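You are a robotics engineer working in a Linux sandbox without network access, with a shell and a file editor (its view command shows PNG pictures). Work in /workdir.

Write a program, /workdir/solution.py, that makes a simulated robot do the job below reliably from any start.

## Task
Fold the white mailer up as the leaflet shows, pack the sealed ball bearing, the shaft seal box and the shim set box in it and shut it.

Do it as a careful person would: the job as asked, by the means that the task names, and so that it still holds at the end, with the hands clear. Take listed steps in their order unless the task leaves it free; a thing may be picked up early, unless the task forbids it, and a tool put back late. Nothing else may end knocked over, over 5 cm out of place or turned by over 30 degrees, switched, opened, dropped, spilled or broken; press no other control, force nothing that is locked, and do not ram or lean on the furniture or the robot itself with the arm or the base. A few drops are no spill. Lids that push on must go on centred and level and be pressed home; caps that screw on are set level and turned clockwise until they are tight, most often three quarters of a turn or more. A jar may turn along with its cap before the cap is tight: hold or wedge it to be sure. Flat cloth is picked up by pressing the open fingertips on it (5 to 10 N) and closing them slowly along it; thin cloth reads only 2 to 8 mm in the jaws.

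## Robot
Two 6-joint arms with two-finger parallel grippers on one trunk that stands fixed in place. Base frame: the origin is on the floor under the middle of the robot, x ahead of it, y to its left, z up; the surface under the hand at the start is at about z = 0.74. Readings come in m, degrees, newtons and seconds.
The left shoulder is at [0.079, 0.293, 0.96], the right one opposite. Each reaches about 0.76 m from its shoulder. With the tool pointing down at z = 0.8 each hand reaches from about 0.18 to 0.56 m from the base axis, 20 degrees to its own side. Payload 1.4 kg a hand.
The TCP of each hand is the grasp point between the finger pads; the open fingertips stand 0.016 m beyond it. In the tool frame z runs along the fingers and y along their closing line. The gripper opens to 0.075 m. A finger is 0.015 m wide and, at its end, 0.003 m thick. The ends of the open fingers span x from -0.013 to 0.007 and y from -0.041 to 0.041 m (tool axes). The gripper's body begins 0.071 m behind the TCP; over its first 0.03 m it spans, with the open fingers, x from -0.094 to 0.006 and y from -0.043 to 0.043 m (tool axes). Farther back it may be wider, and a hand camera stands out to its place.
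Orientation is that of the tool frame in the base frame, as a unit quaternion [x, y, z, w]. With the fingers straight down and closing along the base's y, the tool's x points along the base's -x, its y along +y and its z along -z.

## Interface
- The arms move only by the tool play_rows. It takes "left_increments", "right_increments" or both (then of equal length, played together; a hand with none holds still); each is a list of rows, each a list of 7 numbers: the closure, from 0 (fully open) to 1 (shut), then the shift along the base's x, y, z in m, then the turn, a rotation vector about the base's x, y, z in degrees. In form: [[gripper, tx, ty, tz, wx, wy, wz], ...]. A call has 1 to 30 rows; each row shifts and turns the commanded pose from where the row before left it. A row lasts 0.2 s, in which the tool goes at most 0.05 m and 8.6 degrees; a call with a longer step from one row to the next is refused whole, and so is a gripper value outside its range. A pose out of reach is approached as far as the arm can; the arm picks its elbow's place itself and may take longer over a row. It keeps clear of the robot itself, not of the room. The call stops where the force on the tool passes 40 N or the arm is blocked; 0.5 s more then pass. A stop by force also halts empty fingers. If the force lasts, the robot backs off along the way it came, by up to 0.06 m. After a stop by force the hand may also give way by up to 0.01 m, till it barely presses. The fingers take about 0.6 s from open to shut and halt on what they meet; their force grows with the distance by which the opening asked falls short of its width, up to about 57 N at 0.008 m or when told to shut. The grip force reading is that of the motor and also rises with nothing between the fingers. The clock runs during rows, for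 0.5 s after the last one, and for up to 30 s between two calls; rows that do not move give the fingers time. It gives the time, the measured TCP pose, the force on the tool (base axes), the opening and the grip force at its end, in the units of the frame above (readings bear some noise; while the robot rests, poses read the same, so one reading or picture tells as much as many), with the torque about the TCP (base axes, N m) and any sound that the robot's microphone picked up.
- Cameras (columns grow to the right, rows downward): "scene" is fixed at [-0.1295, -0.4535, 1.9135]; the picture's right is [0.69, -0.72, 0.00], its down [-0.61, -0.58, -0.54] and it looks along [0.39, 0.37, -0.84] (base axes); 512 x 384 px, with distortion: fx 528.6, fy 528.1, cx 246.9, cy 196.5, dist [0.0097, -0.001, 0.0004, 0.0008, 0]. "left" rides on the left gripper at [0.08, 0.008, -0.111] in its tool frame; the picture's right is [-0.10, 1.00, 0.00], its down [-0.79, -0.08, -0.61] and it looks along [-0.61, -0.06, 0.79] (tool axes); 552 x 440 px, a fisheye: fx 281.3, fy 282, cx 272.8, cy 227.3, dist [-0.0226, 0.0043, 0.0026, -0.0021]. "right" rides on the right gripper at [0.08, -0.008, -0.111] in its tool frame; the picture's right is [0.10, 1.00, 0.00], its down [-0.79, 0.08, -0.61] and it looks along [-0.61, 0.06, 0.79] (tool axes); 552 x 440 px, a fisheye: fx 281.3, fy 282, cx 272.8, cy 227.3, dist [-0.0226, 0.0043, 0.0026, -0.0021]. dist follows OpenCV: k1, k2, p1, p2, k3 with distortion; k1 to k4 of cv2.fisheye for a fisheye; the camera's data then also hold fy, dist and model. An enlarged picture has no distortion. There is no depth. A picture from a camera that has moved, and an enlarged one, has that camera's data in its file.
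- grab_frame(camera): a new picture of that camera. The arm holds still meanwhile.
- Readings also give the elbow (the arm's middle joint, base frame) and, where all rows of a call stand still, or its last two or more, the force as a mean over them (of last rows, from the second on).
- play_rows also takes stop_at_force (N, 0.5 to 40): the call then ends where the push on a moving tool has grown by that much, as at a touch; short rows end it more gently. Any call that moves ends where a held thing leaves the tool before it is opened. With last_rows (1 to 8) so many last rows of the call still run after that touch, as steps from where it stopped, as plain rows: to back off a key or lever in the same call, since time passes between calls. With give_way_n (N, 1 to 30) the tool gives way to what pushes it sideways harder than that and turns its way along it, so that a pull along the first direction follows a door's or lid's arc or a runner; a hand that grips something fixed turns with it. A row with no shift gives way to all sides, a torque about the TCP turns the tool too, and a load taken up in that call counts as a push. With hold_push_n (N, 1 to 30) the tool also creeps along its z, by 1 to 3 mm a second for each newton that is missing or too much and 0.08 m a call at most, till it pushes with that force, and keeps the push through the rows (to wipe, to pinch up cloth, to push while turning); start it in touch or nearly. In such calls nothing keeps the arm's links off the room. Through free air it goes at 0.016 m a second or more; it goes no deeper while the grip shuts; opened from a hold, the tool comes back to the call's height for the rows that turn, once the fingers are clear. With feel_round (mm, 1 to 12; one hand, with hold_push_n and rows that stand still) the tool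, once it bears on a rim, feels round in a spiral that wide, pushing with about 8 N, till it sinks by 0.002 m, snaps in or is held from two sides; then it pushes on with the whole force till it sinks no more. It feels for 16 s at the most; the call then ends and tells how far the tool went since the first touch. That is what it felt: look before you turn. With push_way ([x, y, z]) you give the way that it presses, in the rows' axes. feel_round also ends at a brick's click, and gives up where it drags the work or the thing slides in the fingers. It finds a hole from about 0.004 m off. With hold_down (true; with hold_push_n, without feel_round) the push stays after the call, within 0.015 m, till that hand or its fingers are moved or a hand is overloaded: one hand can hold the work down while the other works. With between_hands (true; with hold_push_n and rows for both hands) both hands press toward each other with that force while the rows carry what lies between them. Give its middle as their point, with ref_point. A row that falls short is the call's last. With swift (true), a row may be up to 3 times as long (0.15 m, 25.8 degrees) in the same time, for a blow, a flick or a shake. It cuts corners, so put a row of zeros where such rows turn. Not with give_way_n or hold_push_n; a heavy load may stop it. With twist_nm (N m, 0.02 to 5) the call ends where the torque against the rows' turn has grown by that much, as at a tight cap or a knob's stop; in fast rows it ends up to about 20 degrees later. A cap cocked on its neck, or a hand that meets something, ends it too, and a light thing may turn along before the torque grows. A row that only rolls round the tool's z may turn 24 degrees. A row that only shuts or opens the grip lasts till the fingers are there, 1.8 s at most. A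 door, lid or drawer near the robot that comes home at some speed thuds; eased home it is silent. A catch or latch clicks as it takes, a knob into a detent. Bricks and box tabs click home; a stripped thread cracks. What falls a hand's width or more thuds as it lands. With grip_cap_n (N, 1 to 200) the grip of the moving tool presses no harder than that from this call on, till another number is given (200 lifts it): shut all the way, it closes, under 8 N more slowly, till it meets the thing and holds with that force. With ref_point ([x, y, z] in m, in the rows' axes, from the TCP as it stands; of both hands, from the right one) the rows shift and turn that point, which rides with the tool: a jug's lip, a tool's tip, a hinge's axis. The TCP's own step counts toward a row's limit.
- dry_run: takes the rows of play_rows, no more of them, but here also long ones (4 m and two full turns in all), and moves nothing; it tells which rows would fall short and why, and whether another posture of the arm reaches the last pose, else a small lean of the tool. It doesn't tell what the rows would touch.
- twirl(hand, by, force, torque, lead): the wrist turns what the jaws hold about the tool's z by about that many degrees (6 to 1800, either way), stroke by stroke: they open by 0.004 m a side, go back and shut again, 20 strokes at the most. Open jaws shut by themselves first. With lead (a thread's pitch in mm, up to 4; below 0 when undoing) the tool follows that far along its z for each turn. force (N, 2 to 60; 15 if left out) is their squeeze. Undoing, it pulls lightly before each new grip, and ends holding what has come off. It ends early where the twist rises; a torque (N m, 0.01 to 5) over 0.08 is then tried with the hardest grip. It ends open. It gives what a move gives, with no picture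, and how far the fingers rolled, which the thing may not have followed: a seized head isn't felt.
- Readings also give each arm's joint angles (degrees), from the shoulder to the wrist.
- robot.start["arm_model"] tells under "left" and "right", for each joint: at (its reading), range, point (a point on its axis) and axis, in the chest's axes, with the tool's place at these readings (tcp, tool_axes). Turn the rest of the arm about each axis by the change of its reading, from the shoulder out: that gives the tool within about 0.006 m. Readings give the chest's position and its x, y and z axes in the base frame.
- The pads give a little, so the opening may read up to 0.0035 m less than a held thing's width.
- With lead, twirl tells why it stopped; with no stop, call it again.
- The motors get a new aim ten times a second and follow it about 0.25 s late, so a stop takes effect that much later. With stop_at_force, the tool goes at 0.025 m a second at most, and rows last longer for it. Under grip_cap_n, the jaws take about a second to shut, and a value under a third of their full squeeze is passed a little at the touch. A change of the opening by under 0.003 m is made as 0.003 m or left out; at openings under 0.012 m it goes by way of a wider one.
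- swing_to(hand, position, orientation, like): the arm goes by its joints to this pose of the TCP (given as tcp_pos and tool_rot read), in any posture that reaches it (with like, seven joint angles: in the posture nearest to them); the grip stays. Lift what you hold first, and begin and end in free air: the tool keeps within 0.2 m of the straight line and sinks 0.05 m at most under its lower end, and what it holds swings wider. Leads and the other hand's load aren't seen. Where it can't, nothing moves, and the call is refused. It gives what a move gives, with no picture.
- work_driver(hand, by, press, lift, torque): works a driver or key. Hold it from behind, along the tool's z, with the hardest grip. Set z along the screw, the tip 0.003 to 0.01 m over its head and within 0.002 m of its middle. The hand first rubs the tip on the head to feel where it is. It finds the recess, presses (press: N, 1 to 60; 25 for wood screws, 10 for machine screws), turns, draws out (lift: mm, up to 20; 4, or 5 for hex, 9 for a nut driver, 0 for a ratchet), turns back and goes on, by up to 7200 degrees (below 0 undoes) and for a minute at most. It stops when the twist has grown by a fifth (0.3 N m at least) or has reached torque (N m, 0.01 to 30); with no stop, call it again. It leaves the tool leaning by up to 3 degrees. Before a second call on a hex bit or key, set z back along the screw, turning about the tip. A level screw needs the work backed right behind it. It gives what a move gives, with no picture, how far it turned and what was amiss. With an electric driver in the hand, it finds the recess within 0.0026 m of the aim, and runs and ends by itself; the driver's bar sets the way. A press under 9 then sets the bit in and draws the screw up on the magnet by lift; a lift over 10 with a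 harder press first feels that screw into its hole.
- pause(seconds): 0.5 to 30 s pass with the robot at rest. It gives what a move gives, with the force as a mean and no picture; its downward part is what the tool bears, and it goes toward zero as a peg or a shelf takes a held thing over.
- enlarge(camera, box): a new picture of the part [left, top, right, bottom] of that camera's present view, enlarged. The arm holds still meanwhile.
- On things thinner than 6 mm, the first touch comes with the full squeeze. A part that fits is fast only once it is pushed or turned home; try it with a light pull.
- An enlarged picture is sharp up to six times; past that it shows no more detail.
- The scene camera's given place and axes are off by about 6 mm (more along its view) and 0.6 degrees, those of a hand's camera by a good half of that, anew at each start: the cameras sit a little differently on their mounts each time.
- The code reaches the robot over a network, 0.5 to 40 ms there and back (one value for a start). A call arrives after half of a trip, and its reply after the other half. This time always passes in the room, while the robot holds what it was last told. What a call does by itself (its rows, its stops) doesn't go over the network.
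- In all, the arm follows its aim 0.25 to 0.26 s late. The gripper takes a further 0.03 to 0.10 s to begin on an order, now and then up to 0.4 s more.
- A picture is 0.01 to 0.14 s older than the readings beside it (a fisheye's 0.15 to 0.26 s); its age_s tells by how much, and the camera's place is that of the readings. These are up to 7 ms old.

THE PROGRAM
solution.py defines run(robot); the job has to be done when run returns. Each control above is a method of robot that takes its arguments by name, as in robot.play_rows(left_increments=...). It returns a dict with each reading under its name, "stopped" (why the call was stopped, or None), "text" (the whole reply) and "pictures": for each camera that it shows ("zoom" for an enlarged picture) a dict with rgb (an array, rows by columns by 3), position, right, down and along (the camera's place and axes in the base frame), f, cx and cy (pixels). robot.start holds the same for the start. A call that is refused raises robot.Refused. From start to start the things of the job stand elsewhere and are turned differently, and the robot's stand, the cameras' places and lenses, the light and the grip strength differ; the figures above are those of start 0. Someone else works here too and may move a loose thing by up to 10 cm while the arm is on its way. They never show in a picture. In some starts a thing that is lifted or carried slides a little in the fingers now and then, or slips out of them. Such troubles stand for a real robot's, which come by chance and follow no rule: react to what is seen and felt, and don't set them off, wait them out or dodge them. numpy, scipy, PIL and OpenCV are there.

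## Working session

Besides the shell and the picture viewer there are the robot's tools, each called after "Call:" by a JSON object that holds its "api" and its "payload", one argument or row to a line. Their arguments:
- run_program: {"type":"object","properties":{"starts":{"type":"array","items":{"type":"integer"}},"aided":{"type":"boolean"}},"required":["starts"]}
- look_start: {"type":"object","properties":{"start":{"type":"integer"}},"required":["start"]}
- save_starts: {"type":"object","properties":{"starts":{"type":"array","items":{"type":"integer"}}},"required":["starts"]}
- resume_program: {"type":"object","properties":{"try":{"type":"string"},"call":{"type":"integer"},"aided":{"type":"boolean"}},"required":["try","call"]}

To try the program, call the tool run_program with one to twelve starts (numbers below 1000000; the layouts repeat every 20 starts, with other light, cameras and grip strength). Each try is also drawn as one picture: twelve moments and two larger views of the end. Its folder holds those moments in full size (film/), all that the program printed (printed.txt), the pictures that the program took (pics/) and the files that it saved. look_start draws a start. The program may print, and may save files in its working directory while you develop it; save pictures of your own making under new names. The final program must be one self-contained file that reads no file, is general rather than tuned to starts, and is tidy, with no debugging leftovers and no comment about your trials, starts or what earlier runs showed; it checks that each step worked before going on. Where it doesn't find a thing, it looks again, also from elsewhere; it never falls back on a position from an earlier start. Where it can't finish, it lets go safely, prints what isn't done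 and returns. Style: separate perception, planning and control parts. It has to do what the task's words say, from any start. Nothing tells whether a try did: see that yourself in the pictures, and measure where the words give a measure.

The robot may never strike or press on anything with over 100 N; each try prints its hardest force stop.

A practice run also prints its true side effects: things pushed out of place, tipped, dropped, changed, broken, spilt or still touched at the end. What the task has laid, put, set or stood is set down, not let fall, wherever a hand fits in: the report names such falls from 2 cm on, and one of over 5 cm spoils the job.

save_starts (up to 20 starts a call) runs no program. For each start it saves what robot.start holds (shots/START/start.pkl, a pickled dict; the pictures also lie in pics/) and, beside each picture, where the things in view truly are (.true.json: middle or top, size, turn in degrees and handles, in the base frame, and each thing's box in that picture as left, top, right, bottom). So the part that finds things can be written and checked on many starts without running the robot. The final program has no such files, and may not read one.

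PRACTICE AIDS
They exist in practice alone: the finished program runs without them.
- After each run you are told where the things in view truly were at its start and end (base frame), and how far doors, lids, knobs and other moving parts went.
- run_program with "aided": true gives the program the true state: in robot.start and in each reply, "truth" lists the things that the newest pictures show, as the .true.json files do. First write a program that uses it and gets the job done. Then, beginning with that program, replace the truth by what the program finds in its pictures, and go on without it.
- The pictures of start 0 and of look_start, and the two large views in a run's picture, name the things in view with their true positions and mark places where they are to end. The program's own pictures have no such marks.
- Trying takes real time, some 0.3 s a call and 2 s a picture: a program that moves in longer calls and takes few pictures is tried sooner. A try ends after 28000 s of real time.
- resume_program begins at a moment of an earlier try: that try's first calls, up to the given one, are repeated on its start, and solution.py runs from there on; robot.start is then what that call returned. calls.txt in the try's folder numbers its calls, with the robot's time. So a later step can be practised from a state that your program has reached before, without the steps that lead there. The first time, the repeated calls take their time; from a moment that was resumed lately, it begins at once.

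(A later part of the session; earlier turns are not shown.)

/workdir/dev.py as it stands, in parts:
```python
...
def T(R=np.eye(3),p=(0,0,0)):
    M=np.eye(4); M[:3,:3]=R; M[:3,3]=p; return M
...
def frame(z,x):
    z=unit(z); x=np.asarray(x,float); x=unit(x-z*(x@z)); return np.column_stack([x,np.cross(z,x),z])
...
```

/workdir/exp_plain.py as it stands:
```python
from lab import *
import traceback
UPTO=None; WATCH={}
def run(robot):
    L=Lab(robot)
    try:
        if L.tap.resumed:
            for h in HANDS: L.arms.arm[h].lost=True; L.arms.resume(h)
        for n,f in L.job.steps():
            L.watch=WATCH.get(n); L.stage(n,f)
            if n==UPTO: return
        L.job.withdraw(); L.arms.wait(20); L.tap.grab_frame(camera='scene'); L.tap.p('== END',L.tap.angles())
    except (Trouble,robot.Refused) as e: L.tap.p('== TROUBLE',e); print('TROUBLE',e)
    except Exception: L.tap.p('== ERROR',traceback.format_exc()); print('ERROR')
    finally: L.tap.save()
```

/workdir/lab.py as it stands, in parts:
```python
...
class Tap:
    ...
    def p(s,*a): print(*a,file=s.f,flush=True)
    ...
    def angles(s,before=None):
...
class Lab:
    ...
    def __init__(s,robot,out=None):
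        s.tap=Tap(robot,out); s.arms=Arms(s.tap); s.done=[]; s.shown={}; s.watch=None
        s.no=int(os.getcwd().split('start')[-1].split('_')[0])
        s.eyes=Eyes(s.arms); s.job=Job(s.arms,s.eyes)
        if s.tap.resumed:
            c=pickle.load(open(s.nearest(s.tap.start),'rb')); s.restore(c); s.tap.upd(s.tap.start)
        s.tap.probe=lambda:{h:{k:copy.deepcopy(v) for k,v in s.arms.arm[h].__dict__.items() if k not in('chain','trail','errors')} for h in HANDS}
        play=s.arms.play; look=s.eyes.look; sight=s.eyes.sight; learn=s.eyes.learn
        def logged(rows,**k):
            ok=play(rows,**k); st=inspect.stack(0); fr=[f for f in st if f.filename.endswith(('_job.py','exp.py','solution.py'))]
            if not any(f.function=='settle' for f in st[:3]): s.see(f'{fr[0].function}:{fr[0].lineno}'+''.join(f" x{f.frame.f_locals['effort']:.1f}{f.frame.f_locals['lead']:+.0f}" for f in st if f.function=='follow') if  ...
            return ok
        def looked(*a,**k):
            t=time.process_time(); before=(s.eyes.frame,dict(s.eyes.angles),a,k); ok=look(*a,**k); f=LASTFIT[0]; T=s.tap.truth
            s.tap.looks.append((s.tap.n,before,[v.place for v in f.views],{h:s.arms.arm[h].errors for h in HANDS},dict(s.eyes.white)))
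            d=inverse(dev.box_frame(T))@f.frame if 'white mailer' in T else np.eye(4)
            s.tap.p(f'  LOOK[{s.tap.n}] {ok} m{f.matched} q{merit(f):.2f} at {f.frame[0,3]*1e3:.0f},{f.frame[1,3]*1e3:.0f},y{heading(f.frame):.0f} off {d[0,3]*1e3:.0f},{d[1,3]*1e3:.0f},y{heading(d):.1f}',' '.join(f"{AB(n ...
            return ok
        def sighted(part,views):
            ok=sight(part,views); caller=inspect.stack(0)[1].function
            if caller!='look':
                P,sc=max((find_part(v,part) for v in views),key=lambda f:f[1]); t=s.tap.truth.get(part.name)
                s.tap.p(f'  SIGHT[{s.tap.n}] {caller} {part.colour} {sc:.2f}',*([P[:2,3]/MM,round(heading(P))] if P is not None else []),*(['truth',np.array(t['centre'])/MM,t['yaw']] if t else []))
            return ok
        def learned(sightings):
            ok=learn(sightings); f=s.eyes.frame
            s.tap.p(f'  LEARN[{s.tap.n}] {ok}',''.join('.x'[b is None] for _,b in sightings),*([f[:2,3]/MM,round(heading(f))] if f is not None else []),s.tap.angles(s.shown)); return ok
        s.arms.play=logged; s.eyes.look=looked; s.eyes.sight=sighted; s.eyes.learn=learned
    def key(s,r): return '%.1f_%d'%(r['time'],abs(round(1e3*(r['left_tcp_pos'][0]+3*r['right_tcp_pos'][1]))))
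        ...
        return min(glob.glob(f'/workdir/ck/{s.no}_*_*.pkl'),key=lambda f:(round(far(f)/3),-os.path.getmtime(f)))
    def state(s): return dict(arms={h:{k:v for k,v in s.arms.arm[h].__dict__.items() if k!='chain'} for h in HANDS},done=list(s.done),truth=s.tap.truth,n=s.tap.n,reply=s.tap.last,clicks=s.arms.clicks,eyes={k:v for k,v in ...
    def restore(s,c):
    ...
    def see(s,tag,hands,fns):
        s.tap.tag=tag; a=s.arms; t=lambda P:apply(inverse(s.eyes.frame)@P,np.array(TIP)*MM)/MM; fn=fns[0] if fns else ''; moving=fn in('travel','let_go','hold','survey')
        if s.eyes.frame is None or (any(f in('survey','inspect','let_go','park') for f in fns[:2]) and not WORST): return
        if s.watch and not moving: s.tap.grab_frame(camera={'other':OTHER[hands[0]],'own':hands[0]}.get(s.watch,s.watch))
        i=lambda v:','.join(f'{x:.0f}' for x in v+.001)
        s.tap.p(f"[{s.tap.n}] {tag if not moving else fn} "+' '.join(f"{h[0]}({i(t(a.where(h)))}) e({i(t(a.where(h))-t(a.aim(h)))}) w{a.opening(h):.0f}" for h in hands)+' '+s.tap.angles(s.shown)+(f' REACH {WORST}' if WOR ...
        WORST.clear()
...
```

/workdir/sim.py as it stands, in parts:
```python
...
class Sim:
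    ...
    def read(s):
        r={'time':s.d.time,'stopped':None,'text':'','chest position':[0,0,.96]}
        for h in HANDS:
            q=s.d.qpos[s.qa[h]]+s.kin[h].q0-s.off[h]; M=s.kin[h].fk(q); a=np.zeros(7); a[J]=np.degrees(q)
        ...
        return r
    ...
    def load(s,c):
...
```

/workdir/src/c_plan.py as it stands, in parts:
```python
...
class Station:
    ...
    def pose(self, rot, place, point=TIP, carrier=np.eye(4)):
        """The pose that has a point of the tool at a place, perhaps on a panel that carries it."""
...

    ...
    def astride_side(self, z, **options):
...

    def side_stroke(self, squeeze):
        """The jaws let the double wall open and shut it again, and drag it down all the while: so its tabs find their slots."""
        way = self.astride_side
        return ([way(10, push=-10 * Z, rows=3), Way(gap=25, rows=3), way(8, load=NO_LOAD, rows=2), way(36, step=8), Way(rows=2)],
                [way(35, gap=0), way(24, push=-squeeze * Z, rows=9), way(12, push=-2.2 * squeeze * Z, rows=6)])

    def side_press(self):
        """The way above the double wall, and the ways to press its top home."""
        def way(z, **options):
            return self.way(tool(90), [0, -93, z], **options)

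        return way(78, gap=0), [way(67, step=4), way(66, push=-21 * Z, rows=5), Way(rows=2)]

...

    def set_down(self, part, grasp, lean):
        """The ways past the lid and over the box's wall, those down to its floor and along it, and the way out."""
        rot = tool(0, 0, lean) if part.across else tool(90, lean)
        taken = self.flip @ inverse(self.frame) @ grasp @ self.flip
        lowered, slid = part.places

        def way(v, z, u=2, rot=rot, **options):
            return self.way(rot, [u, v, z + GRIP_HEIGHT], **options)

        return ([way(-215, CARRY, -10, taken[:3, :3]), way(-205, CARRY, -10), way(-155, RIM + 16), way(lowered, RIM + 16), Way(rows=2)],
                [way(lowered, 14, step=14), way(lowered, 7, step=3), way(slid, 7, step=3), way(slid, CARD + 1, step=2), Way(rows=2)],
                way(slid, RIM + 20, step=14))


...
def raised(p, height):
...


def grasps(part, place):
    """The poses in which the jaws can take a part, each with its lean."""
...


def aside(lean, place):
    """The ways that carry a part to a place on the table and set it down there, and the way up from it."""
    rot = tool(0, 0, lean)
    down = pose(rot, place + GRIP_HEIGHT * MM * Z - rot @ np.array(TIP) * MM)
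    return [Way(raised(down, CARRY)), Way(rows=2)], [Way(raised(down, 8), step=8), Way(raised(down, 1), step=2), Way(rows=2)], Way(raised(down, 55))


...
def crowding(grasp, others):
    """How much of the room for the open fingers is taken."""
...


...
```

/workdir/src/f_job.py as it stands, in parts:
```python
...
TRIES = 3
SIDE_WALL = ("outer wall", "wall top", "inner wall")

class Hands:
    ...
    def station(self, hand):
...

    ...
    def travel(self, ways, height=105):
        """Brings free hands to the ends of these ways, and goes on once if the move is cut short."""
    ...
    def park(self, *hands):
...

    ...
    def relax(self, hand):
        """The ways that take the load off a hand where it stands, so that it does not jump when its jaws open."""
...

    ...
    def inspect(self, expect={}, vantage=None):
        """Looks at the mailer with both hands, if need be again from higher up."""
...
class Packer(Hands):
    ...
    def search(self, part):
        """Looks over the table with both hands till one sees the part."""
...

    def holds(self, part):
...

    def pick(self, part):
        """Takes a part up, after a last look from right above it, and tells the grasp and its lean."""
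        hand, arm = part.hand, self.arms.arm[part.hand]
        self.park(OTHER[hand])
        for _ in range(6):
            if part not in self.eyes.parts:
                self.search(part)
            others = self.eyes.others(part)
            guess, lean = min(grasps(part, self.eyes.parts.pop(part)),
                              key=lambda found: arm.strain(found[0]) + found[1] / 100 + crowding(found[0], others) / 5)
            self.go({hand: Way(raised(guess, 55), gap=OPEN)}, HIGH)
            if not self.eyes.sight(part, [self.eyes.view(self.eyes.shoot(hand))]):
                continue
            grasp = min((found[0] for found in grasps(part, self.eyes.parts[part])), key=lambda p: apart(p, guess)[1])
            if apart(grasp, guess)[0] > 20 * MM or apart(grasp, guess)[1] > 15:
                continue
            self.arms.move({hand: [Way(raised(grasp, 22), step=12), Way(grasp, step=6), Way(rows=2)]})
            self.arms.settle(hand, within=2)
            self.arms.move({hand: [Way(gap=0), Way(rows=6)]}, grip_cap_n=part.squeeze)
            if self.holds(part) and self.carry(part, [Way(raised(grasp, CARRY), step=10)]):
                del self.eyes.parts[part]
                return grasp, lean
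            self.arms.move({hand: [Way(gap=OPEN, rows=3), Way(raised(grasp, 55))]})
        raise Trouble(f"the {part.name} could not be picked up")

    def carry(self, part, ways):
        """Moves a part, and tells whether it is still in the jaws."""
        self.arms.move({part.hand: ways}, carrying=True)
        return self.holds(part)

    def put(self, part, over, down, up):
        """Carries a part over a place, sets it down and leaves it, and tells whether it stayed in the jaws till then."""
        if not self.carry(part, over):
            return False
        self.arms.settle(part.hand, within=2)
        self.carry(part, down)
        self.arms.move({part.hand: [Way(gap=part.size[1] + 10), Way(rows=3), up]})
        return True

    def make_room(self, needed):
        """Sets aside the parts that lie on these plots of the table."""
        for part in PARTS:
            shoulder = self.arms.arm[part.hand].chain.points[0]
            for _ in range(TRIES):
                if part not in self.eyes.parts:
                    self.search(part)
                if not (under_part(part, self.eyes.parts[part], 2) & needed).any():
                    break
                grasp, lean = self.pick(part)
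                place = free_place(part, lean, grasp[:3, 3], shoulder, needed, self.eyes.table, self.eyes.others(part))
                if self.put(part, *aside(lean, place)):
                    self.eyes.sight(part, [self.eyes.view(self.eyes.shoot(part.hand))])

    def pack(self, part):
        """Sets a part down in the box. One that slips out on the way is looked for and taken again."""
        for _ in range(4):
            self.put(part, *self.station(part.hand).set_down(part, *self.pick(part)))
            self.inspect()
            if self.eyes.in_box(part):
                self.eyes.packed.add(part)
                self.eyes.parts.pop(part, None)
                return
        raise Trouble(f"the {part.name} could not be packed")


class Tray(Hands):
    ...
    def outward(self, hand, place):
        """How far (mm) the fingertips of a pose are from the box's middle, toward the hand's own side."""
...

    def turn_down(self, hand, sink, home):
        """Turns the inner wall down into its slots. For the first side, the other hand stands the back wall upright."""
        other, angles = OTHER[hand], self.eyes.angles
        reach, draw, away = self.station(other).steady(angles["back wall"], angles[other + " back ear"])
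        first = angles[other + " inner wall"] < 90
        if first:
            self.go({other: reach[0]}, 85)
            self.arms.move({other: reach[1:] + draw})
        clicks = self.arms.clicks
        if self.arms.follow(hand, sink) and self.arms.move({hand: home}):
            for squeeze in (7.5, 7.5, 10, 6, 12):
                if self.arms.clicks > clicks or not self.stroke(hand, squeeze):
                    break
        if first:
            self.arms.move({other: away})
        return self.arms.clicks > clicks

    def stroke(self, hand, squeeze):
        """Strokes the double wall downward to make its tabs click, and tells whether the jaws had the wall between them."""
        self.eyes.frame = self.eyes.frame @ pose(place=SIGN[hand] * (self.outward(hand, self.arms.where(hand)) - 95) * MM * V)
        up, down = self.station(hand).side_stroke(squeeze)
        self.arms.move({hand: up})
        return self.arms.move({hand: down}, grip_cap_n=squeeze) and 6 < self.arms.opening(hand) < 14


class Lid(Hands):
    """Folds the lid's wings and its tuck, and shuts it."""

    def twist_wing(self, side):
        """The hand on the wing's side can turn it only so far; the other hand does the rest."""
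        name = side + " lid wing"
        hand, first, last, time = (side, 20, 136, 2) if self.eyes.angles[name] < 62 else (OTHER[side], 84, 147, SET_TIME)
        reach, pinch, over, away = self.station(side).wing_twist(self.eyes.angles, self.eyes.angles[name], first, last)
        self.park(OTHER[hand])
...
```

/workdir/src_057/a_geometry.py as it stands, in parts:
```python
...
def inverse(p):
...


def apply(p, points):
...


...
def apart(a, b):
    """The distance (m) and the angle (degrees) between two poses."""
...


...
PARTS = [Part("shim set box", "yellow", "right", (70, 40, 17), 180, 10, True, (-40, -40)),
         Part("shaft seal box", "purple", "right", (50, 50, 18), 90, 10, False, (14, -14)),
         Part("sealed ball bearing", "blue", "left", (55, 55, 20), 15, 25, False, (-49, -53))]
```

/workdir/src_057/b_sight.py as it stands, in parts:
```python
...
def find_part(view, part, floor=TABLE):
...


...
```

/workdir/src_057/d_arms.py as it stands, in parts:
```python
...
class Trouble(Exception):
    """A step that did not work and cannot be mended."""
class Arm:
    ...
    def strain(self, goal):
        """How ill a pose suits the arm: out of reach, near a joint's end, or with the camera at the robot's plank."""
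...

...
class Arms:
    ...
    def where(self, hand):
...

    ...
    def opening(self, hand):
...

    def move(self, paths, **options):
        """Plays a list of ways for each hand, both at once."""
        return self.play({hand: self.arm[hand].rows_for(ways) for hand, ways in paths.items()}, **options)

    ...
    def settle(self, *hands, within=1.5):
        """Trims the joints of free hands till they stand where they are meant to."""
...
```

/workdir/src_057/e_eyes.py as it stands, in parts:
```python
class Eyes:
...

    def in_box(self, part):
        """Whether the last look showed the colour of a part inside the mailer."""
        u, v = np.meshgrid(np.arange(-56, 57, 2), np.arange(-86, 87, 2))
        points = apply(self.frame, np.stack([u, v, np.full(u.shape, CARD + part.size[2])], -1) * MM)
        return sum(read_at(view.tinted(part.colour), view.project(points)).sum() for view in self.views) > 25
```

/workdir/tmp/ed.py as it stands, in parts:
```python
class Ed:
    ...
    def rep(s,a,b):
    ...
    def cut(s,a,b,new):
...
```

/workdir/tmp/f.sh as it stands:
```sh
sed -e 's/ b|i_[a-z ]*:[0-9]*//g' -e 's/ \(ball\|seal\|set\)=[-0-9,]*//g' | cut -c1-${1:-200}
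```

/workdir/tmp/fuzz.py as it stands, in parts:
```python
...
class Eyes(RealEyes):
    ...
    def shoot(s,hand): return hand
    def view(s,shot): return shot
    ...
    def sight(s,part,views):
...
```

```bash
cd /workdir && cat > tmp/g1.py <<'E'
import pickle,sys,numpy as np
for d in sys.argv[1:]:
    st,log=pickle.load(open(f'runs/{d}/log.pkl','rb'))
    n=st.get('n0',0)
    for l in log:
        n+=1
        if l[0]=='move' and l[2]=='play_rows' and l[4].get('grip_cap_n',200)<14 and ('stroke' in l[3] or 'turn_down' in l[3]):
            r=l[1]; h='left' if 'left_increments' in l[4] else 'right'
            k=log.index(l) if 0 else None
            print(d,n,l[4]['grip_cap_n'],len(l[4][h+'_increments']),'w',r[h+'_gripper_width'],'g',r[h+'_grasp_force'],r[h+'_wrist_force'],r.get('heard'))
            nxt=True
        elif l[0]=='move' and 'nxt' in dir() and nxt:
            r=l[1]; print('      next w',r[h+'_gripper_width'],'g',r[h+'_grasp_force'],r[h+'_wrist_force'],r.get('heard')); nxt=False
E
python3 tmp/g1.py 057_start28 057_start31 057_start34 058_start34 059_start34
```

```text
057_start28 268 7.5 8 w 0.0089 g 21.7 [0.6, -0.4, -0.2] None
      next w 0.0089 g 22.1 [0.1, 0.8, 18.3] None
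057_start28 271 10 8 w 0.0086 g 27.4 [0.1, 0.7, -0.5] None
      next w 0.0089 g 28.1 [-0.3, 0.1, 24.8] None
057_start28 274 6 8 w 0.0089 g 27.3 [0.3, -1.0, 0.7] None
      next w 0.0086 g 27.1 [0.1, 0.1, 19.9] None
057_start28 277 13 8 w 0.0091 g 15.0 [-0.6, -1.4, -0.3] None
      next w 0.0096 g 16.8 [-0.8, -1.3, 20.7] None
057_start28 342 7.5 8 w 0.0094 g 8.4 [-0.5, 0.1, 0.3] None
      next w 0.0096 g 8.7 [-0.9, -0.8, 11.4] None
057_start31 256 7.5 8 w 0.0095 g 5.0 [0.8, -0.5, 0.4] None
      next w 0.01 g 7.3 [-1.0, -1.2, 10.7] None
057_start31 259 10 8 w 0.0089 g 32.4 [-1.1, 0.0, 0.0] None
      next w 0.0089 g 32.7 [-0.6, -0.9, 22.6] None
057_start31 262 6 8 w 0.0092 g 8.5 [-0.4, -0.5, -0.1] click, click
      next w 0.0097 g 10.3 [0.4, -0.4, 15.9] None
057_start31 311 7.5 8 w 0.0086 g 34.2 [-1.5, -0.2, 1.3] None
      next w 0.0086 g 33.7 [-0.7, -1.1, 19.4] None
057_start31 314 10 8 w 0.0089 g 29.5 [1.8, 0.3, -0.4] None
      next w 0.0089 g 29.8 [-1.2, -1.1, 23.2] None
057_start31 317 6 8 w 0.0092 g 9.6 [-0.5, -0.3, 0.1] None
      next w 0.0089 g 32.7 [0.0, -0.3, 18.1] click, click
057_start34 237 7.5 8 w 0.0084 g 42.6 [-0.5, 0.0, 1.0] None
      next w 0.0084 g 43.1 [1.7, 0.7, 22.8] None
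057_start34 240 10 8 w 0.0087 g 29.0 [-0.6, 1.4, -0.8] None
      next w 0.0087 g 29.3 [-0.3, 0.5, 24.1] None
057_start34 243 6 8 w 0.013 g 9.2 [0.6, 1.0, 2.7] None
      next w 0.0121 g 4.5 [0.3, 0.5, -0.2] None
058_start34 260 7.5 8 w 0.0096 g 5.6 [0.5, -0.5, 0.1] None
      next w 0.0099 g 8.4 [-1.1, -0.5, 11.0] None
058_start34 272 10 8 w 0.009 g 12.3 [-1.2, -0.5, -0.2] None
      next w 0.0096 g 12.8 [-0.4, -1.8, 16.5] None
058_start34 284 6 8 w 0.0133 g 4.5 [0.1, 1.2, -0.5] None
      next w 0.009 g 10.1 [-0.3, 0.3, -2.0] None
059_start34 262 7.5 16 w 0.009 g 20.5 [0.1, 0.1, 25.6] None
      next w 0.0251 g 1.3 [1.4, 0.3, -2.7] None
059_start34 270 7.5 16 w 0.0105 g 10.8 [0.3, -0.8, 14.5] None
      next w 0.0251 g 1.0 [-0.4, 0.2, -3.0] None
059_start34 278 10 16 w 0.009 g 35.4 [-0.5, -0.9, 28.8] None
      next w 0.0251 g 1.0 [-0.8, 0.0, -2.4] None
059_start34 286 6 16 w 0.0115 g 7.8 [-0.8, -1.2, 10.5] None
      next w 0.0251 g 0.7 [0.4, -1.0, -1.7] None
059_start34 294 12 16 w 0.0105 g 21.7 [-2.1, -2.7, 27.1] None
      next w 0.009 g 10.9 [1.1, -0.1, 25.8] None
059_start34 331 7.5 16 w 0.0124 g 6.3 [0.9, -1.5, 15.6] None
      next w 0.0254 g 0.7 [0.1, -0.1, -2.2] None
059_start34 339 7.5 16 w 0.0109 g 21.3 [-1.7, -1.3, 27.1] None
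      next w 0.0248 g 1.3 [-0.4, 0.5, -2.7] None
059_start34 347 10 16 w 0.0152 g 12.5 [0.4, -2.1, 19.9] None
      next w 0.0146 g 9.1 [0.4, -0.3, 21.7] None
```

```bash
cd /workdir && cat > tmp/g2.py <<'E'
import pickle,sys,glob,numpy as np
for d in sorted(glob.glob('runs/057_start*')):
    st,log=pickle.load(open(f'{d}/log.pkl','rb'))
    n=0
    for l in log:
        n+=1
        if l[0]=='move' and l[2]=='play_rows':
            r=l[1]
            for h in ('left','right'):
                rows=l[4].get(h+'_increments')
                if rows and 5<75*(1-rows[-1][0])<12:
                    print(d[-2:],n,h[0],'asked',' '.join(f'{75*(1-x[0]):.1f}' for x in rows[-6:]),'w %.1f'%(r[h+'_gripper_width']*1e3),'g',r[h+'_grasp_force'],r.get('heard'))
E
python3 tmp/g2.py; grep -h -A7 "stroke" runs/057_start3[1]/log.txt | sh tmp/f.sh 140 | head -40
```

```text
24 258 l asked 30.7 26.4 22.1 17.7 13.4 9.2 w 9.2 g 6.9 None
24 259 l asked 9.2 w 9.2 g 6.8 None
24 326 r asked 30.7 26.4 22.1 17.7 13.4 9.2 w 9.4 g 6.1 None
24 327 r asked 9.2 w 9.2 g 6.3 None
26 247 l asked 30.7 26.4 22.1 17.7 13.4 9.2 w 9.4 g 3.4 click, click
26 289 r asked 30.7 26.4 22.1 17.7 13.4 9.2 w 10.1 g 5.3 None
28 266 l asked 30.7 26.4 22.1 17.7 13.4 9.2 w 9.1 g 6.9 None
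28 340 r asked 30.7 26.4 22.1 17.7 13.4 9.2 w 13.0 g 0.8 None
30 249 l asked 30.7 26.4 22.1 17.7 13.4 9.2 w 12.9 g 0.7 click, click
30 307 r asked 30.7 26.4 22.1 17.7 13.4 9.2 w 9.2 g 7.4 None
30 308 r asked 9.2 w 9.2 g 7.9 None
31 252 l asked 30.7 26.4 22.1 17.7 13.4 9.2 w 10.0 g 10.0 None
31 253 l asked 9.2 w 9.2 g 5.7 None
31 254 l asked 9.2 w 9.2 g 5.2 None
31 308 r asked 30.7 26.4 22.1 17.7 13.4 9.2 w 12.2 g 0.0 None
31 309 r asked 9.2 w 9.2 g 5.6 None
32 244 l asked 30.7 26.4 22.1 17.7 13.4 9.2 w 12.2 g 0.2 None
32 245 l asked 9.2 w 9.1 g 4.9 None
32 319 r asked 30.7 26.4 22.1 17.7 13.4 9.2 w 12.2 g 0.2 None
32 320 r asked 9.2 w 9.5 g 6.2 click, click
34 234 l asked 30.7 26.4 22.1 17.7 13.4 9.2 w 12.1 g 0.1 None
34 235 l asked 9.2 w 12.7 g 1.4 None
35 261 l asked 30.7 26.4 22.1 17.7 13.4 9.2 w 9.2 g 7.8 None
35 262 l asked 9.2 w 9.2 g 7.4 None
35 322 r asked 30.7 26.4 22.1 17.7 13.4 9.2 w 9.5 g 2.9 click, click
37 277 l asked 30.7 26.4 22.1 17.7 13.4 9.2 w 9.1 g 7.2 None
37 278 l asked 9.2 w 9.1 g 7.6 None
37 341 r asked 30.7 26.4 22.1 17.7 13.4 9.2 w 9.4 g 2.8 click, click
39 274 l asked 30.7 26.4 22.1 17.7 13.4 9.2 w 8.4 g 47.6 click, click
39 275 l asked 9.2 w 8.4 g 47.1 None
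39 334 r asked 30.7 26.4 22.1 17.7 13.4 9.2 w 12.0 g 0.1 None
39 335 r asked 9.2 w 9.2 g 5.1 click, click
40 260 l asked 30.7 26.4 22.1 17.7 13.4 9.2 w 9.6 g 1.5 click, click
40 319 r asked 30.7 26.4 22.1 17.7 13.4 9.2 w 9.6 g 3.6 click, click
[255] stroke:369 l(-10,95,23) e(-2,-0,-1) w22 LIW=103 LWT=76
[256] stroke:370 l(-10,95,23) e(-2,0,-1) w10 
[257] stroke:371 l(-11,95,10) e(-3,-0,-1) w10 LWT=79 box=382,-3,1,y-1,t0
[258] stroke:369 l(-9,95,23) e(-1,-0,-1) w22 LIW=100
[259] stroke:370 l(-9,95,23) e(-1,0,-1) w9 box=381,-4,1,y-1,t0
[260] stroke:371 l(-10,95,19) e(-2,-0,8) w9 
[261] stroke:369 l(-8,94,26) e(0,-1,2) w22 
  NOTE 262 ['heard: click, click'] [('heard', 'click, click')]
[262] stroke:370 l(-8,95,26) e(-0,-0,2) w9 FW=88
[263] stroke:371 l(-9,94,21) e(-1,-1,10) w10 
[264] turn_down:362 r(10,-100,83) e(3,-0,-0) w24 
[265] roll_side:339 l(-2,96,87) e(6,-1,2) w28 box=382,-4,0,y0,t0
[268] travel l(1,91,79) e(1,-2,1) w0 BW=91
[271] fold_side:313 l(-2,95,64) e(-2,2,-2) w0 LIW=91 LWT=90 box=382,-4,1,y0,t0
  LOOK[275] True m371 q0.46 at 375,1,y1 off -7,5,y0.7 L=-59/-65 1.1s
== fold the left wall: call 276 t=523 BW=91 FW=88 LBE=90 LFE=90 LIW=90 LOW=90 LWT=90 L=-65 RBE=83 RFE=83 RLW=42 box=382,-4,0,y0,t0
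-- fold the right wall
--
[310] stroke:369 r(-7,-93,26) e(1,2,2) w22 box=385,-2,0,y1,t0
[311] stroke:370 r(-8,-93,27) e(0,2,3) w9 box=385,-1,1,y1,t0
[312] stroke:371 r(-8,-94,24) e(0,1,13) w9 box=385,-1,0,y1,t0
[313] stroke:369 r(-7,-93,27) e(1,2,3) w22 box=386,-1,0,y1,t0
[314] stroke:370 r(-8,-93,27) e(0,2,3) w9 RWT=76 box=386,-1,1,y1,t0
[315] stroke:371 r(-7,-94,26) e(1,1,15) w9 RIW=104 box=386,0,0,y1,t0
[316] stroke:369 r(-5,-92,29) e(3,3,5) w22 box=389,0,0,y1,t0
[317] stroke:370 r(-5,-92,29) e(3,3,5) w9 box=389,1,1,y0,t0
  NOTE 318 ['heard: click, click'] [('heard', 'click, click')]
[318] stroke:371 r(-5,-91,27) e(3,4,16) w9 RIW=100 RWT=80 box=389,2,1,y0,t0
[319] roll_side:339 r(-2,-93,87) e(6,5,2) w28 BW=89 box=392,3,0,y0,t0
[322] travel r(4,-91,82) e(4,2,4) w0 
[324] fold_side:313 r(-3,-96,65) e(-3,-3,-1) w0 RIW=91 RWT=88
  LOOK[328] True m290 q0.35 at 386,7,y1 off -6,4,y1.0 L=-65/-64 1.2s
== fold the right wall: call 329 t=627 BW=89 FW=89 LBE=90 LFE=90 LIW=90 LOW=90 LWT=90 L=-64 RBE=90 RFE=90 RIW=91 RLW=41 ROW=90 RWT=88 box=39
-- pack the shim set box
[331] travel r(91,-283,60) e(0,-0,-1) w74  REACH {'right': (0.182, [19, 65, 59, 81, 97, -116])}
```

```bash
cd /workdir && for s in 24 26 28 30 31 32 35 37 39 40; do echo "# $s"; awk '/^-- pack the shaft/,/^== pack the sealed/' runs/057_start$s/log.txt | grep -E "^\[[0-9]+\] (carry|put|pick)|^==|LOOK" | sed -E 's/ (BW|FW|L[A-Z]*|R[A-Z]*)=[-0-9\/]+//g; s/box=[^ ]*//' | awk '/^==/{print substr($0,index($0,"t="))} /put:/{print prev; print} {prev=$0}' | cut -c1-120; done
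```

```text
# 24
[372] carry:145 r(-2,-15,8) e(-4,-1,-1) w50 seal=-3,-20,13 set=-1,-65,11
[373] put:154 r(4,-12,92) e(2,2,0) w60 seal=-3,-20,12
t=722  seal=-3,-20,12 set=-1,-65,11
[386] carry:145 l(-0,53,9) e(-2,0,-1) w55 ball=-3,51,13
[387] put:154 l(4,52,92) e(2,-1,0) w65 
t=758  ball=-3,51,13 seal=-3,-20,12 set=-1,-65,11
# 26
[334] carry:145 r(1,-11,11) e(-1,3,1) w49 seal=-0,-12,12 set=3,-57,11
[335] put:154 r(6,-9,97) e(4,5,5) w60 
t=653  seal=-0,-12,12 set=3,-57,11
[348] carry:145 l(0,53,10) e(-2,0,0) w55 ball=1,51,13
[349] put:154 l(7,50,91) e(5,-3,-0) w65 
t=688  ball=1,51,13 seal=-0,-12,12 set=3,-57,11
# 28
[389] carry:145 r(2,-14,9) e(0,-0,-1) w49 seal=1,-14,15 set=0,-59,11
[390] put:154 r(5,-13,90) e(3,1,-2) w60 seal=1,-14,12
t=757  seal=1,-14,12 set=0,-59,11
[406] carry:145 l(-0,53,10) e(-2,0,1) w54 ball=-2,53,13
[407] put:154 l(4,52,94) e(2,-1,2) w65 
t=796  ball=-2,53,13 seal=1,-14,12 set=0,-59,11
# 30
[353] carry:145 r(-0,-14,9) e(-2,-0,-1) w49 seal=1,-14,12 set=4,-60,11
[354] put:154 r(6,-11,94) e(4,3,2) w60 seal=1,-15,12
t=680  seal=1,-15,12 set=4,-60,11
[369] carry:145 l(0,55,10) e(-2,2,0) w54 ball=0,53,13
[370] put:154 l(7,50,94) e(5,-3,2) w65 
t=718  ball=0,53,13 seal=1,-15,12 set=4,-60,11
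# 31
[354] carry:145 r(-1,-14,10) e(-3,0,0) w49 seal=-2,-11,12 set=1,-56,11
[355] put:154 r(2,-12,92) e(0,2,-0) w60 
t=701  seal=-2,-11,12 set=1,-56,11
[375] carry:145 l(3,54,10) e(1,1,-0) w54 ball=2,51,13
[376] put:154 l(7,52,93) e(5,-1,1) w64 
t=742  ball=2,51,13 seal=-2,-11,12 set=1,-56,11
# 32
[359] carry:145 r(1,-11,11) e(-1,3,1) w49 seal=1,-10,12 set=4,-55,11
[360] put:154 r(4,-12,93) e(2,2,1) w60 
t=697  seal=1,-10,12 set=4,-55,11
[378] carry:145 l(-3,56,10) e(-5,3,0) w54 ball=-4,58,14
[379] put:154 l(6,53,92) e(4,-0,0) w65 ball=-3,58,13
t=737  ball=-3,58,13 seal=1,-10,12 set=4,-55,11
# 35
[354] carry:145 r(-1,-15,8) e(-3,-1,-1) w49 seal=-2,-14,12 set=2,-59,11
[355] put:154 r(4,-11,91) e(2,3,-0) w60 
t=693  seal=-2,-14,12 set=2,-59,11
[371] carry:145 l(2,52,9) e(0,-1,-0) w54 ball=2,49,13
[372] put:154 l(7,50,92) e(5,-3,0) w66 
t=732  ball=2,49,13 seal=-2,-14,12 set=2,-59,11
# 37
[377] carry:145 r(2,-9,14) e(-0,5,5) w49 seal=1,-6,12 set=2,-52,11
[378] put:154 r(4,-10,94) e(2,4,2) w60 
t=729  seal=1,-6,12 set=2,-52,11
t=758  seal=1,-6,12 set=2,-52,11
# 39
[375] carry:145 r(-0,-16,9) e(-2,-2,-1) w49 seal=-0,-14,13 set=2,-59,11
[376] put:154 r(6,-10,94) e(4,4,3) w60 seal=-1,-14,12
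t=715  seal=-1,-14,12 set=2,-59,11
[396] carry:145 l(-1,53,13) e(-3,-0,3) w55 ball=-1,58,13
[397] put:154 l(7,51,93) e(5,-2,1) w65 
t=758  ball=-1,58,13 seal=-1,-14,12 set=2,-59,11
# 40
[361] carry:145 r(-1,-12,10) e(-3,2,1) w49 seal=-2,-12,12 set=-0,-57,11
[362] put:154 r(2,-11,93) e(-0,3,1) w60 
t=692  seal=-2,-12,12 set=-0,-57,11
[380] carry:145 l(-1,53,9) e(-3,0,-0) w54 ball=-1,49,13
[381] put:154 l(6,50,91) e(4,-3,-1) w64 
t=734  ball=-1,49,13 seal=-2,-12,12 set=-0,-57,11
```

```bash
cd /workdir
cat tmp/ed.py; grep -hE "^\[[0-9]+\] pick:13[0-9]" runs/057_start*/log.txt | awk '{print $2,$4}' | sort | awk -F'[ ,()]' '{a[$1]=a[$1]" "$5} END{for(k in a)print k,a[k]}'; grep -n "raised(grasp, 22)" src_057/f_job.py
```

```text
class Ed:
    def __init__(s,name): s.p='/workdir/src/'+name+'.py'; s.s=open(s.p).read()
    def rep(s,a,b):
        assert s.s.count(a)==1,(a,s.s.count(a)); s.s=s.s.replace(a,b); return s
    def cut(s,a,b,new):
        assert s.s.count(a)==1,(a,s.s.count(a)); i=s.s.index(a); j=s.s.index(b,i+1) if b else len(s.s); s.s=s.s[:i]+new+s.s[j:]; return s
    def __enter__(s): return s
    def __exit__(s,t,*a):
        if t is None: open(s.p,'w').write(s.s)
pick:134  -2 0 -0 1 1 1 1 -0 2 -1 -2 -0 0 2 -2 -1 -0 1 1 -1 -1 -1 -2 -0 -2 1 -1 -1 -2 0 1 0 -1 -4 -1 11 -2 0 -1 1 2 0 1 0 1 3 -2
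pick:136  -0 -1 -2 0 -2 1 -1 -2 1 -1 -2 -1 -1 -1 0 1 -1 -2 0 -1 -2 -4 -1 -2 0 -1 -2 -0 -0 -2 -1 -1 -1 1 -1 -1 1 0 1 0 0 1 2 3 3 -1 -7
134:            self.arms.move({hand: [Way(raised(grasp, 22), step=12), Way(grasp, step=6), Way(rows=2)]})
```

```bash
cd /workdir && cat > tmp/e1.py <<'E'
import sys; sys.path.insert(0,'tmp')
from ed import Ed
with Ed('a_geometry') as e:
    e.rep('False, (14, -14))','False, (18, -8))').rep('False, (-49, -53))','False, (-54, -47))')
with Ed('c_plan') as e:
    e.cut('    def side_stroke(self, squeeze):','    def side_press','''    def side_stroke(self, height, squeeze):
        """The jaws slide down the double wall. It closes as they get farther from its top, and they drag its tabs into their slots."""
        return [self.astride_side(z, push=-min(1.5 * squeeze, 16) * Z, rows=rows) for z, rows in ((height - 2, 4), (height - 26, 10))]

''')
    e.rep('''    def set_down(self, part, grasp, lean):
        """The ways past the lid and over the box's wall, those down to its floor and along it, and the way out."""''',
'''    def set_down(self, part, grasp, lean):
        """The ways past the lid and over the box's wall, those down to its floor and along it, and the way up from there."""''')
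with Ed('e_eyes') as e:
    e.cut('    def in_box(self, part):',None,'''    def askew(self, part):
        """How far a part sits from the middle of the jaws that carry it."""
        foot = apply(self.arms.where(part.hand), np.array(TIP) * MM) - GRIP_HEIGHT * MM * Z
        place, score = find_part(self.view(self.shoot(part.hand)), part, foot[2])
        return np.clip(place[:3, 3] - foot, -12 * MM, 12 * MM) if score > 0.72 else 0 * Z

    def in_box(self, part):
        """Whether the hand that stands over the mailer sees its part inside."""
        place, score = find_part(self.view(self.shoot(part.hand)), part, TABLE + CARD * MM)
        return score > 0.4 and (abs(apply(inverse(self.frame), place[:3, 3])[:2]) < (50 * MM, 80 * MM)).all()
''')
with Ed('f_job') as e:
    e.cut('    def pick(self, part):','    def carry(','''    def close_in(self, part, grasp):
        """Brings the open jaws down round a part, looking again on the way, and tells the grasp, or None if the part is not there."""
        hand = part.hand
        self.go({hand: Way(raised(grasp, 55), gap=OPEN)}, HIGH)
        for height, leeway, step in ((24, 20, 12), (0, 6, 6)):
            if not self.eyes.sight(part, [self.eyes.view(self.eyes.shoot(hand))]):
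                return None
            guess, grasp = grasp, min((found[0] for found in grasps(part, self.eyes.parts[part])), key=lambda p: apart(p, grasp)[1])
            if apart(grasp, guess)[0] > leeway * MM or apart(grasp, guess)[1] > 15:
                return None
            self.arms.move({hand: [Way(raised(grasp, height), step=step), Way(rows=2)]})
        return grasp if apply(self.arms.where(hand) - grasp, np.array(TIP) * MM)[2] < 6 * MM else None

    def pick(self, part):
        """Takes a part up, and tells the grasp and its lean."""
        hand, arm = part.hand, self.arms.arm[part.hand]
        self.park(OTHER[hand])
        for _ in range(8):
            if part not in self.eyes.parts:
                self.search(part)
            others = self.eyes.others(part)
            grasp, lean = min(grasps(part, self.eyes.parts.pop(part)),
                              key=lambda found: arm.strain(found[0]) + found[1] / 100 + crowding(found[0], others) / 5)
            grasp = self.close_in(part, grasp)
            if grasp is None:
                continue
            self.arms.settle(hand, within=2)
            self.arms.move({hand: [Way(gap=0), Way(rows=6)]}, grip_cap_n=part.squeeze)
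            if self.holds(part) and self.carry(part, [Way(raised(grasp, CARRY), step=10)]):
                del self.eyes.parts[part]
                return grasp, lean
            self.arms.move({hand: [Way(gap=OPEN, rows=3), Way(raised(grasp, 55))]})
        raise Trouble(f"the {part.name} could not be picked up")

''')
    e.cut('    def put(self','    def make_room','''    def put(self, part, over, down, up):
        """Carries a part over a place, sets it down unless it has slipped out, and lifts the open jaws from there."""
        if self.carry(part, over):
            self.arms.settle(part.hand, within=2)
            shift = pose(place=-self.eyes.askew(part))
            self.carry(part, [Way(shift @ way.pose, step=way.step) for way in down] + [Way(rows=2)])
            self.arms.move({part.hand: [Way(gap=part.size[1] + 10), Way(rows=3), up, Way(rows=2)]})
        else:
            self.travel({part.hand: up._replace(gap=OPEN)})

''')
    e.rep('''                if self.put(part, *aside(lean, place)):
                    self.eyes.sight(''','''                self.put(part, *aside(lean, place))
                self.eyes.sight(''')
    e.rep('''            self.inspect()
            if self.eyes.in_box(part):
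                self.eyes.packed.add(part)
                self.eyes.parts.pop(part, None)
                return
''','''            if self.eyes.in_box(part):
                self.eyes.packed.add(part)
            self.inspect()
            if part in self.eyes.packed:
                return
''')
    e.rep('''            for squeeze in (7.5, 7.5, 10, 6, 12):
                if self.arms.clicks > clicks or not self.stroke(hand, squeeze):''','''            for height, gap in STROKES:
                if self.arms.clicks > clicks or not self.stroke(hand, height, gap):''')
    e.cut('    def stroke(self','class Lid','''    def stroke(self, hand, height, gap):
        """Strokes the double wall downward from a height, and tells whether the jaws had the wall between them."""
        self.eyes.frame = self.eyes.frame @ pose(place=SIGN[hand] * (self.outward(hand, self.arms.where(hand)) - 95) * MM * V)
        self.arms.move({hand: [*self.relax(hand), Way(gap=20), Way(rows=2), self.station(hand).astride_side(height, step=6), Way(rows=2)]})
        self.arms.move({hand: [Way(gap=gap), Way(rows=6)]})
        return 6 < self.arms.opening(hand) < 17 and self.arms.move({hand: self.station(hand).side_stroke(height, self.arms.squeeze(hand))})


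''')
    e.rep('''SIDE_WALL = (''','''STROKES = ((38, 9.3), (44, 8.6), (42, 9.7), (38, 7.8), (46, 9.2))
SIDE_WALL = (''')
with Ed('c_plan') as e:
    e.rep(', way(slid, CARD + 1, step=2), Way(rows=2)],',', way(slid, CARD + 1, step=2)],')
    e.rep(', Way(raised(down, 1), step=2), Way(rows=2)], ',', Way(raised(down, 1), step=2)], ')
with Ed('d_arms') as e:
    e.rep('''    def move(self, paths''','''    def squeeze(self, hand):
        return self.reply[hand + "_grasp_force"]

    def move(self, paths''')
E
python3 tmp/e1.py && cp exp_plain.py exp.py && cat tmp/fuzz.py | head -70
```

```text
"""runs the whole job on a kinematic mock with random mishaps, to catch plain errors. usage: fuzz.py first last rate [file]"""
import sys,glob,pickle,inspect,time,traceback
for _f in ([sys.argv[4]] if len(sys.argv)>4 else sorted(glob.glob('/workdir/src/[a-z]_*.py'))): exec(compile(open(_f).read(),_f,'exec'),globals())
import json
class Refused(Exception): pass
class Mock:
    Refused=Refused
    def __init__(s,k,rate):
        s.start=pickle.load(open(f'/workdir/shots/{k%20}/start.pkl','rb')); s.rng=np.random.default_rng(k); s.rate=rate; s.r={a:b for a,b in s.start.items() if a not in('pictures','truth')}; s.n=0; s.t=0
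        s.cmd={h:read_pose(s.start,h) for h in HANDS}
    def bad(s,k=1): return s.rng.random()<s.rate*k
    def play_rows(s,left_increments=None,right_increments=None,grip_cap_n=None):
        st=[f.function for f in inspect.stack(0)]; s.n+=1; r=dict(s.r,stopped=None,text='',heard=None)
        for h,rows in zip(HANDS,(left_increments,right_increments)):
            if rows is None: continue
            a=np.array(rows); assert a.shape[1]==7 and 1<=len(a)<=30 and np.isfinite(a).all() and (np.linalg.norm(a[:,1:4],axis=1)<=.05).all() and (np.linalg.norm(a[:,4:],axis=1)<=8.6).all() and (a[:,0]>=0).all() and (a[:,0]<=1).all(),a
            arm=s.arms.arm[h]; q=np.array(r[h+'_joint angles']); q[JOINTS]=np.degrees(arm.q)+(s.rng.normal(0,2,6) if s.bad(.1) else 0); P=arm.chain.forward(np.radians(q[JOINTS])); w=(1-a[-1,0])*75
            if w<1 and not s.bad():
                fr={f.function:f.frame.f_locals for f in inspect.stack(0)}
                w=next((f['part'].size[1]-1 for f in fr.values() if isinstance(f.get('part'),Part)),9.5 if 'turn_down' in fr else 2.2)
            r.update({h+'_joint angles':list(q),h+'_tcp_pos':list(P[:3,3]),h+'_tool_rot':list(Rotation.from_matrix(P[:3,:3]).as_quat()),h+'_gripper_width':w*MM}); n=len(rows)
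        s.t+=.2*n+.5
        if 'stroke' in st and not s.bad(3): r['heard']='click, click'
        k=s.rng.integers(1,n+1)
        if s.bad(.1): r['stopped']=r['text']=f'stopped in row {k} (left hand): '+s.rng.choice(['the held thing left the tool','the force on the tool passed its limit'])
        elif s.bad(.1): r['text']=f"right hand out of reach, approached as far as the arm can: row {k} (row {k}: the arm would meet the other arm; short by {s.rng.choice([.003,.02])} m and 3.0 degrees)"
        s.r=r; return r
    def swing_to(s,**k):
        if s.bad(): raise Refused('no')
        return dict(s.r,stopped=None,text='')
    def pause(s,seconds): assert .5<=seconds<=30; s.t+=seconds; return dict(s.r,stopped=None,text='')
RealEyes=Eyes; RealArms=Arms
class Arms(RealArms):
    def __init__(s,robot): super().__init__(robot); robot.arms=s
class Eyes(RealEyes):
    def __init__(s,arms):
        super().__init__(arms); s.m=arms.robot; s.T={}
        for f in glob.glob(f'/workdir/shots/{K%20}/pics/*.true.json'):
            d=json.load(open(f)); s.T.update({t['name']:t for t in (d if isinstance(d,list) else d['things'])})
        s.true={p:pose(rot_z(s.T[p.name]['yaw']),[*s.T[p.name]['centre'][:2],TABLE]) if p.name in s.T else pose(place=[.5,.3*SIGN[p.hand],TABLE]) for p in PARTS}
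    def shoot(s,hand): return hand
    def view(s,shot): return shot
    def sight_blank(s,shot): t=s.T['white mailer']; s.frame=pose(rot_z(t['yaw']+90),[*t['centre'][:2],TABLE]); return np.eye(4)
    def learn(s,x): s.table=(GROUND[...,0]>170)&(GROUND[...,0]<660)&(GROUND[...,1]>-420); [s.sight(p,[]) for p in PARTS]; return not s.m.bad()
    def look(s,expect):
        if s.m.bad(): return False
        if not s.m.bad(2): s.angles={**s.angles,**expect}
        s.frame=s.frame@pose(rot_z(s.m.rng.normal(0,1)),[*s.m.rng.normal(0,.002,2),0]); return True
    def sight(s,part,views):
        if s.m.bad(): return False
        if inspect.stack(0)[1].function=='make_room': s.true[part]=pose(place=[*s.arms.where(part.hand)[:2,3],TABLE])
        s.parts[part]=s.true[part]; return True
    def in_box(s,part): return not s.m.bad()
for K in range(int(sys.argv[1]),int(sys.argv[2])+1):
    m=Mock(K,float(sys.argv[3])); t=time.time()
    try: run(m)
    except Exception: print(traceback.format_exc()[-900:])
    print(K,m.n,'calls',round(m.t),'s',round(time.time()-t))
```

```bash
cd /workdir && python3 - <<'E'
s=open('tmp/fuzz.py').read()
s=s.replace("    def in_box(s,part):","    def askew(s,part): return s.m.rng.normal(0,.002,3)*[1,1,0]\n    def in_box(s,part):")
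open('tmp/fuzz.py','w').write(s)
s=open('lab.py').read()
s=s.replace("        s.arms.play=logged;","""        askew=s.eyes.askew; in_box=s.eyes.in_box; G=globals(); fp=G['find_part']; last=[None]
        def found(*a): last[0]=fp(*a); return last[0]
        G['find_part']=found
        def askewed(part):
            d=askew(part); s.tap.p(f'  ASKEW[{s.tap.n}] {part.colour} {last[0][1]:.2f}',s.eyes.frame[:3,:3].T@d/MM); return d
        def boxed(part):
            ok=in_box(part); P=last[0][0]; s.tap.p(f'  INBOX[{s.tap.n}] {part.colour} {ok} {last[0][1]:.2f}',P is not None and apply(inverse(s.eyes.frame),P[:3,3])/MM,s.tap.angles(s.shown)); return ok
        s.eyes.askew=askewed; s.eyes.in_box=boxed
        s.arms.play=logged;""")
s=s.replace("'look','sight','learn',","'look','sight','learn','askew','in_box',")
s=s.replace("""w{a.opening(h):.0f}" for h in hands)""","""w{a.opening(h):.{int(fn in('stroke','turn_down'))}f}"+(f' g{a.squeeze(h):.0f}' if fn=='stroke' else '') for h in hands)""")
open('lab.py','w').write(s)
s=open('exp_plain.py').read()
s=s.replace("    try:\n","""    td=L.job.turn_down; count=[0]
    def once(hand,sink,home):
        count[0]+=hand=={41:'left',42:'right',47:'left'}.get(L.no)
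        if count[0]!=1: return td(hand,sink,home)
        count[0]+=1; L.job.stroke=lambda *a:False; ok=td(hand,sink,home[:-3]); del L.job.stroke; return ok
    L.job.turn_down=once
    try:
""",1)
open('exp.py','w').write(s)
E
python3 tmp/fuzz.py 0 1 0; python3 tmp/fuzz.py 2 5 .08; cat solution.py; python3 -c "import exp"
```

```text
The mailer is packed and shut.
0 321 calls 792 s 7
The mailer is packed and shut.
1 321 calls 796 s 7
The mailer is packed and shut.
2 471 calls 1099 s 10
The mailer is packed and shut.
3 391 calls 982 s 8
The mailer is packed and shut.
4 363 calls 922 s 9
The mailer is packed and shut.
5 334 calls 823 s 7
import sys; sys.path.insert(0,'/workdir'); from exp import run
```

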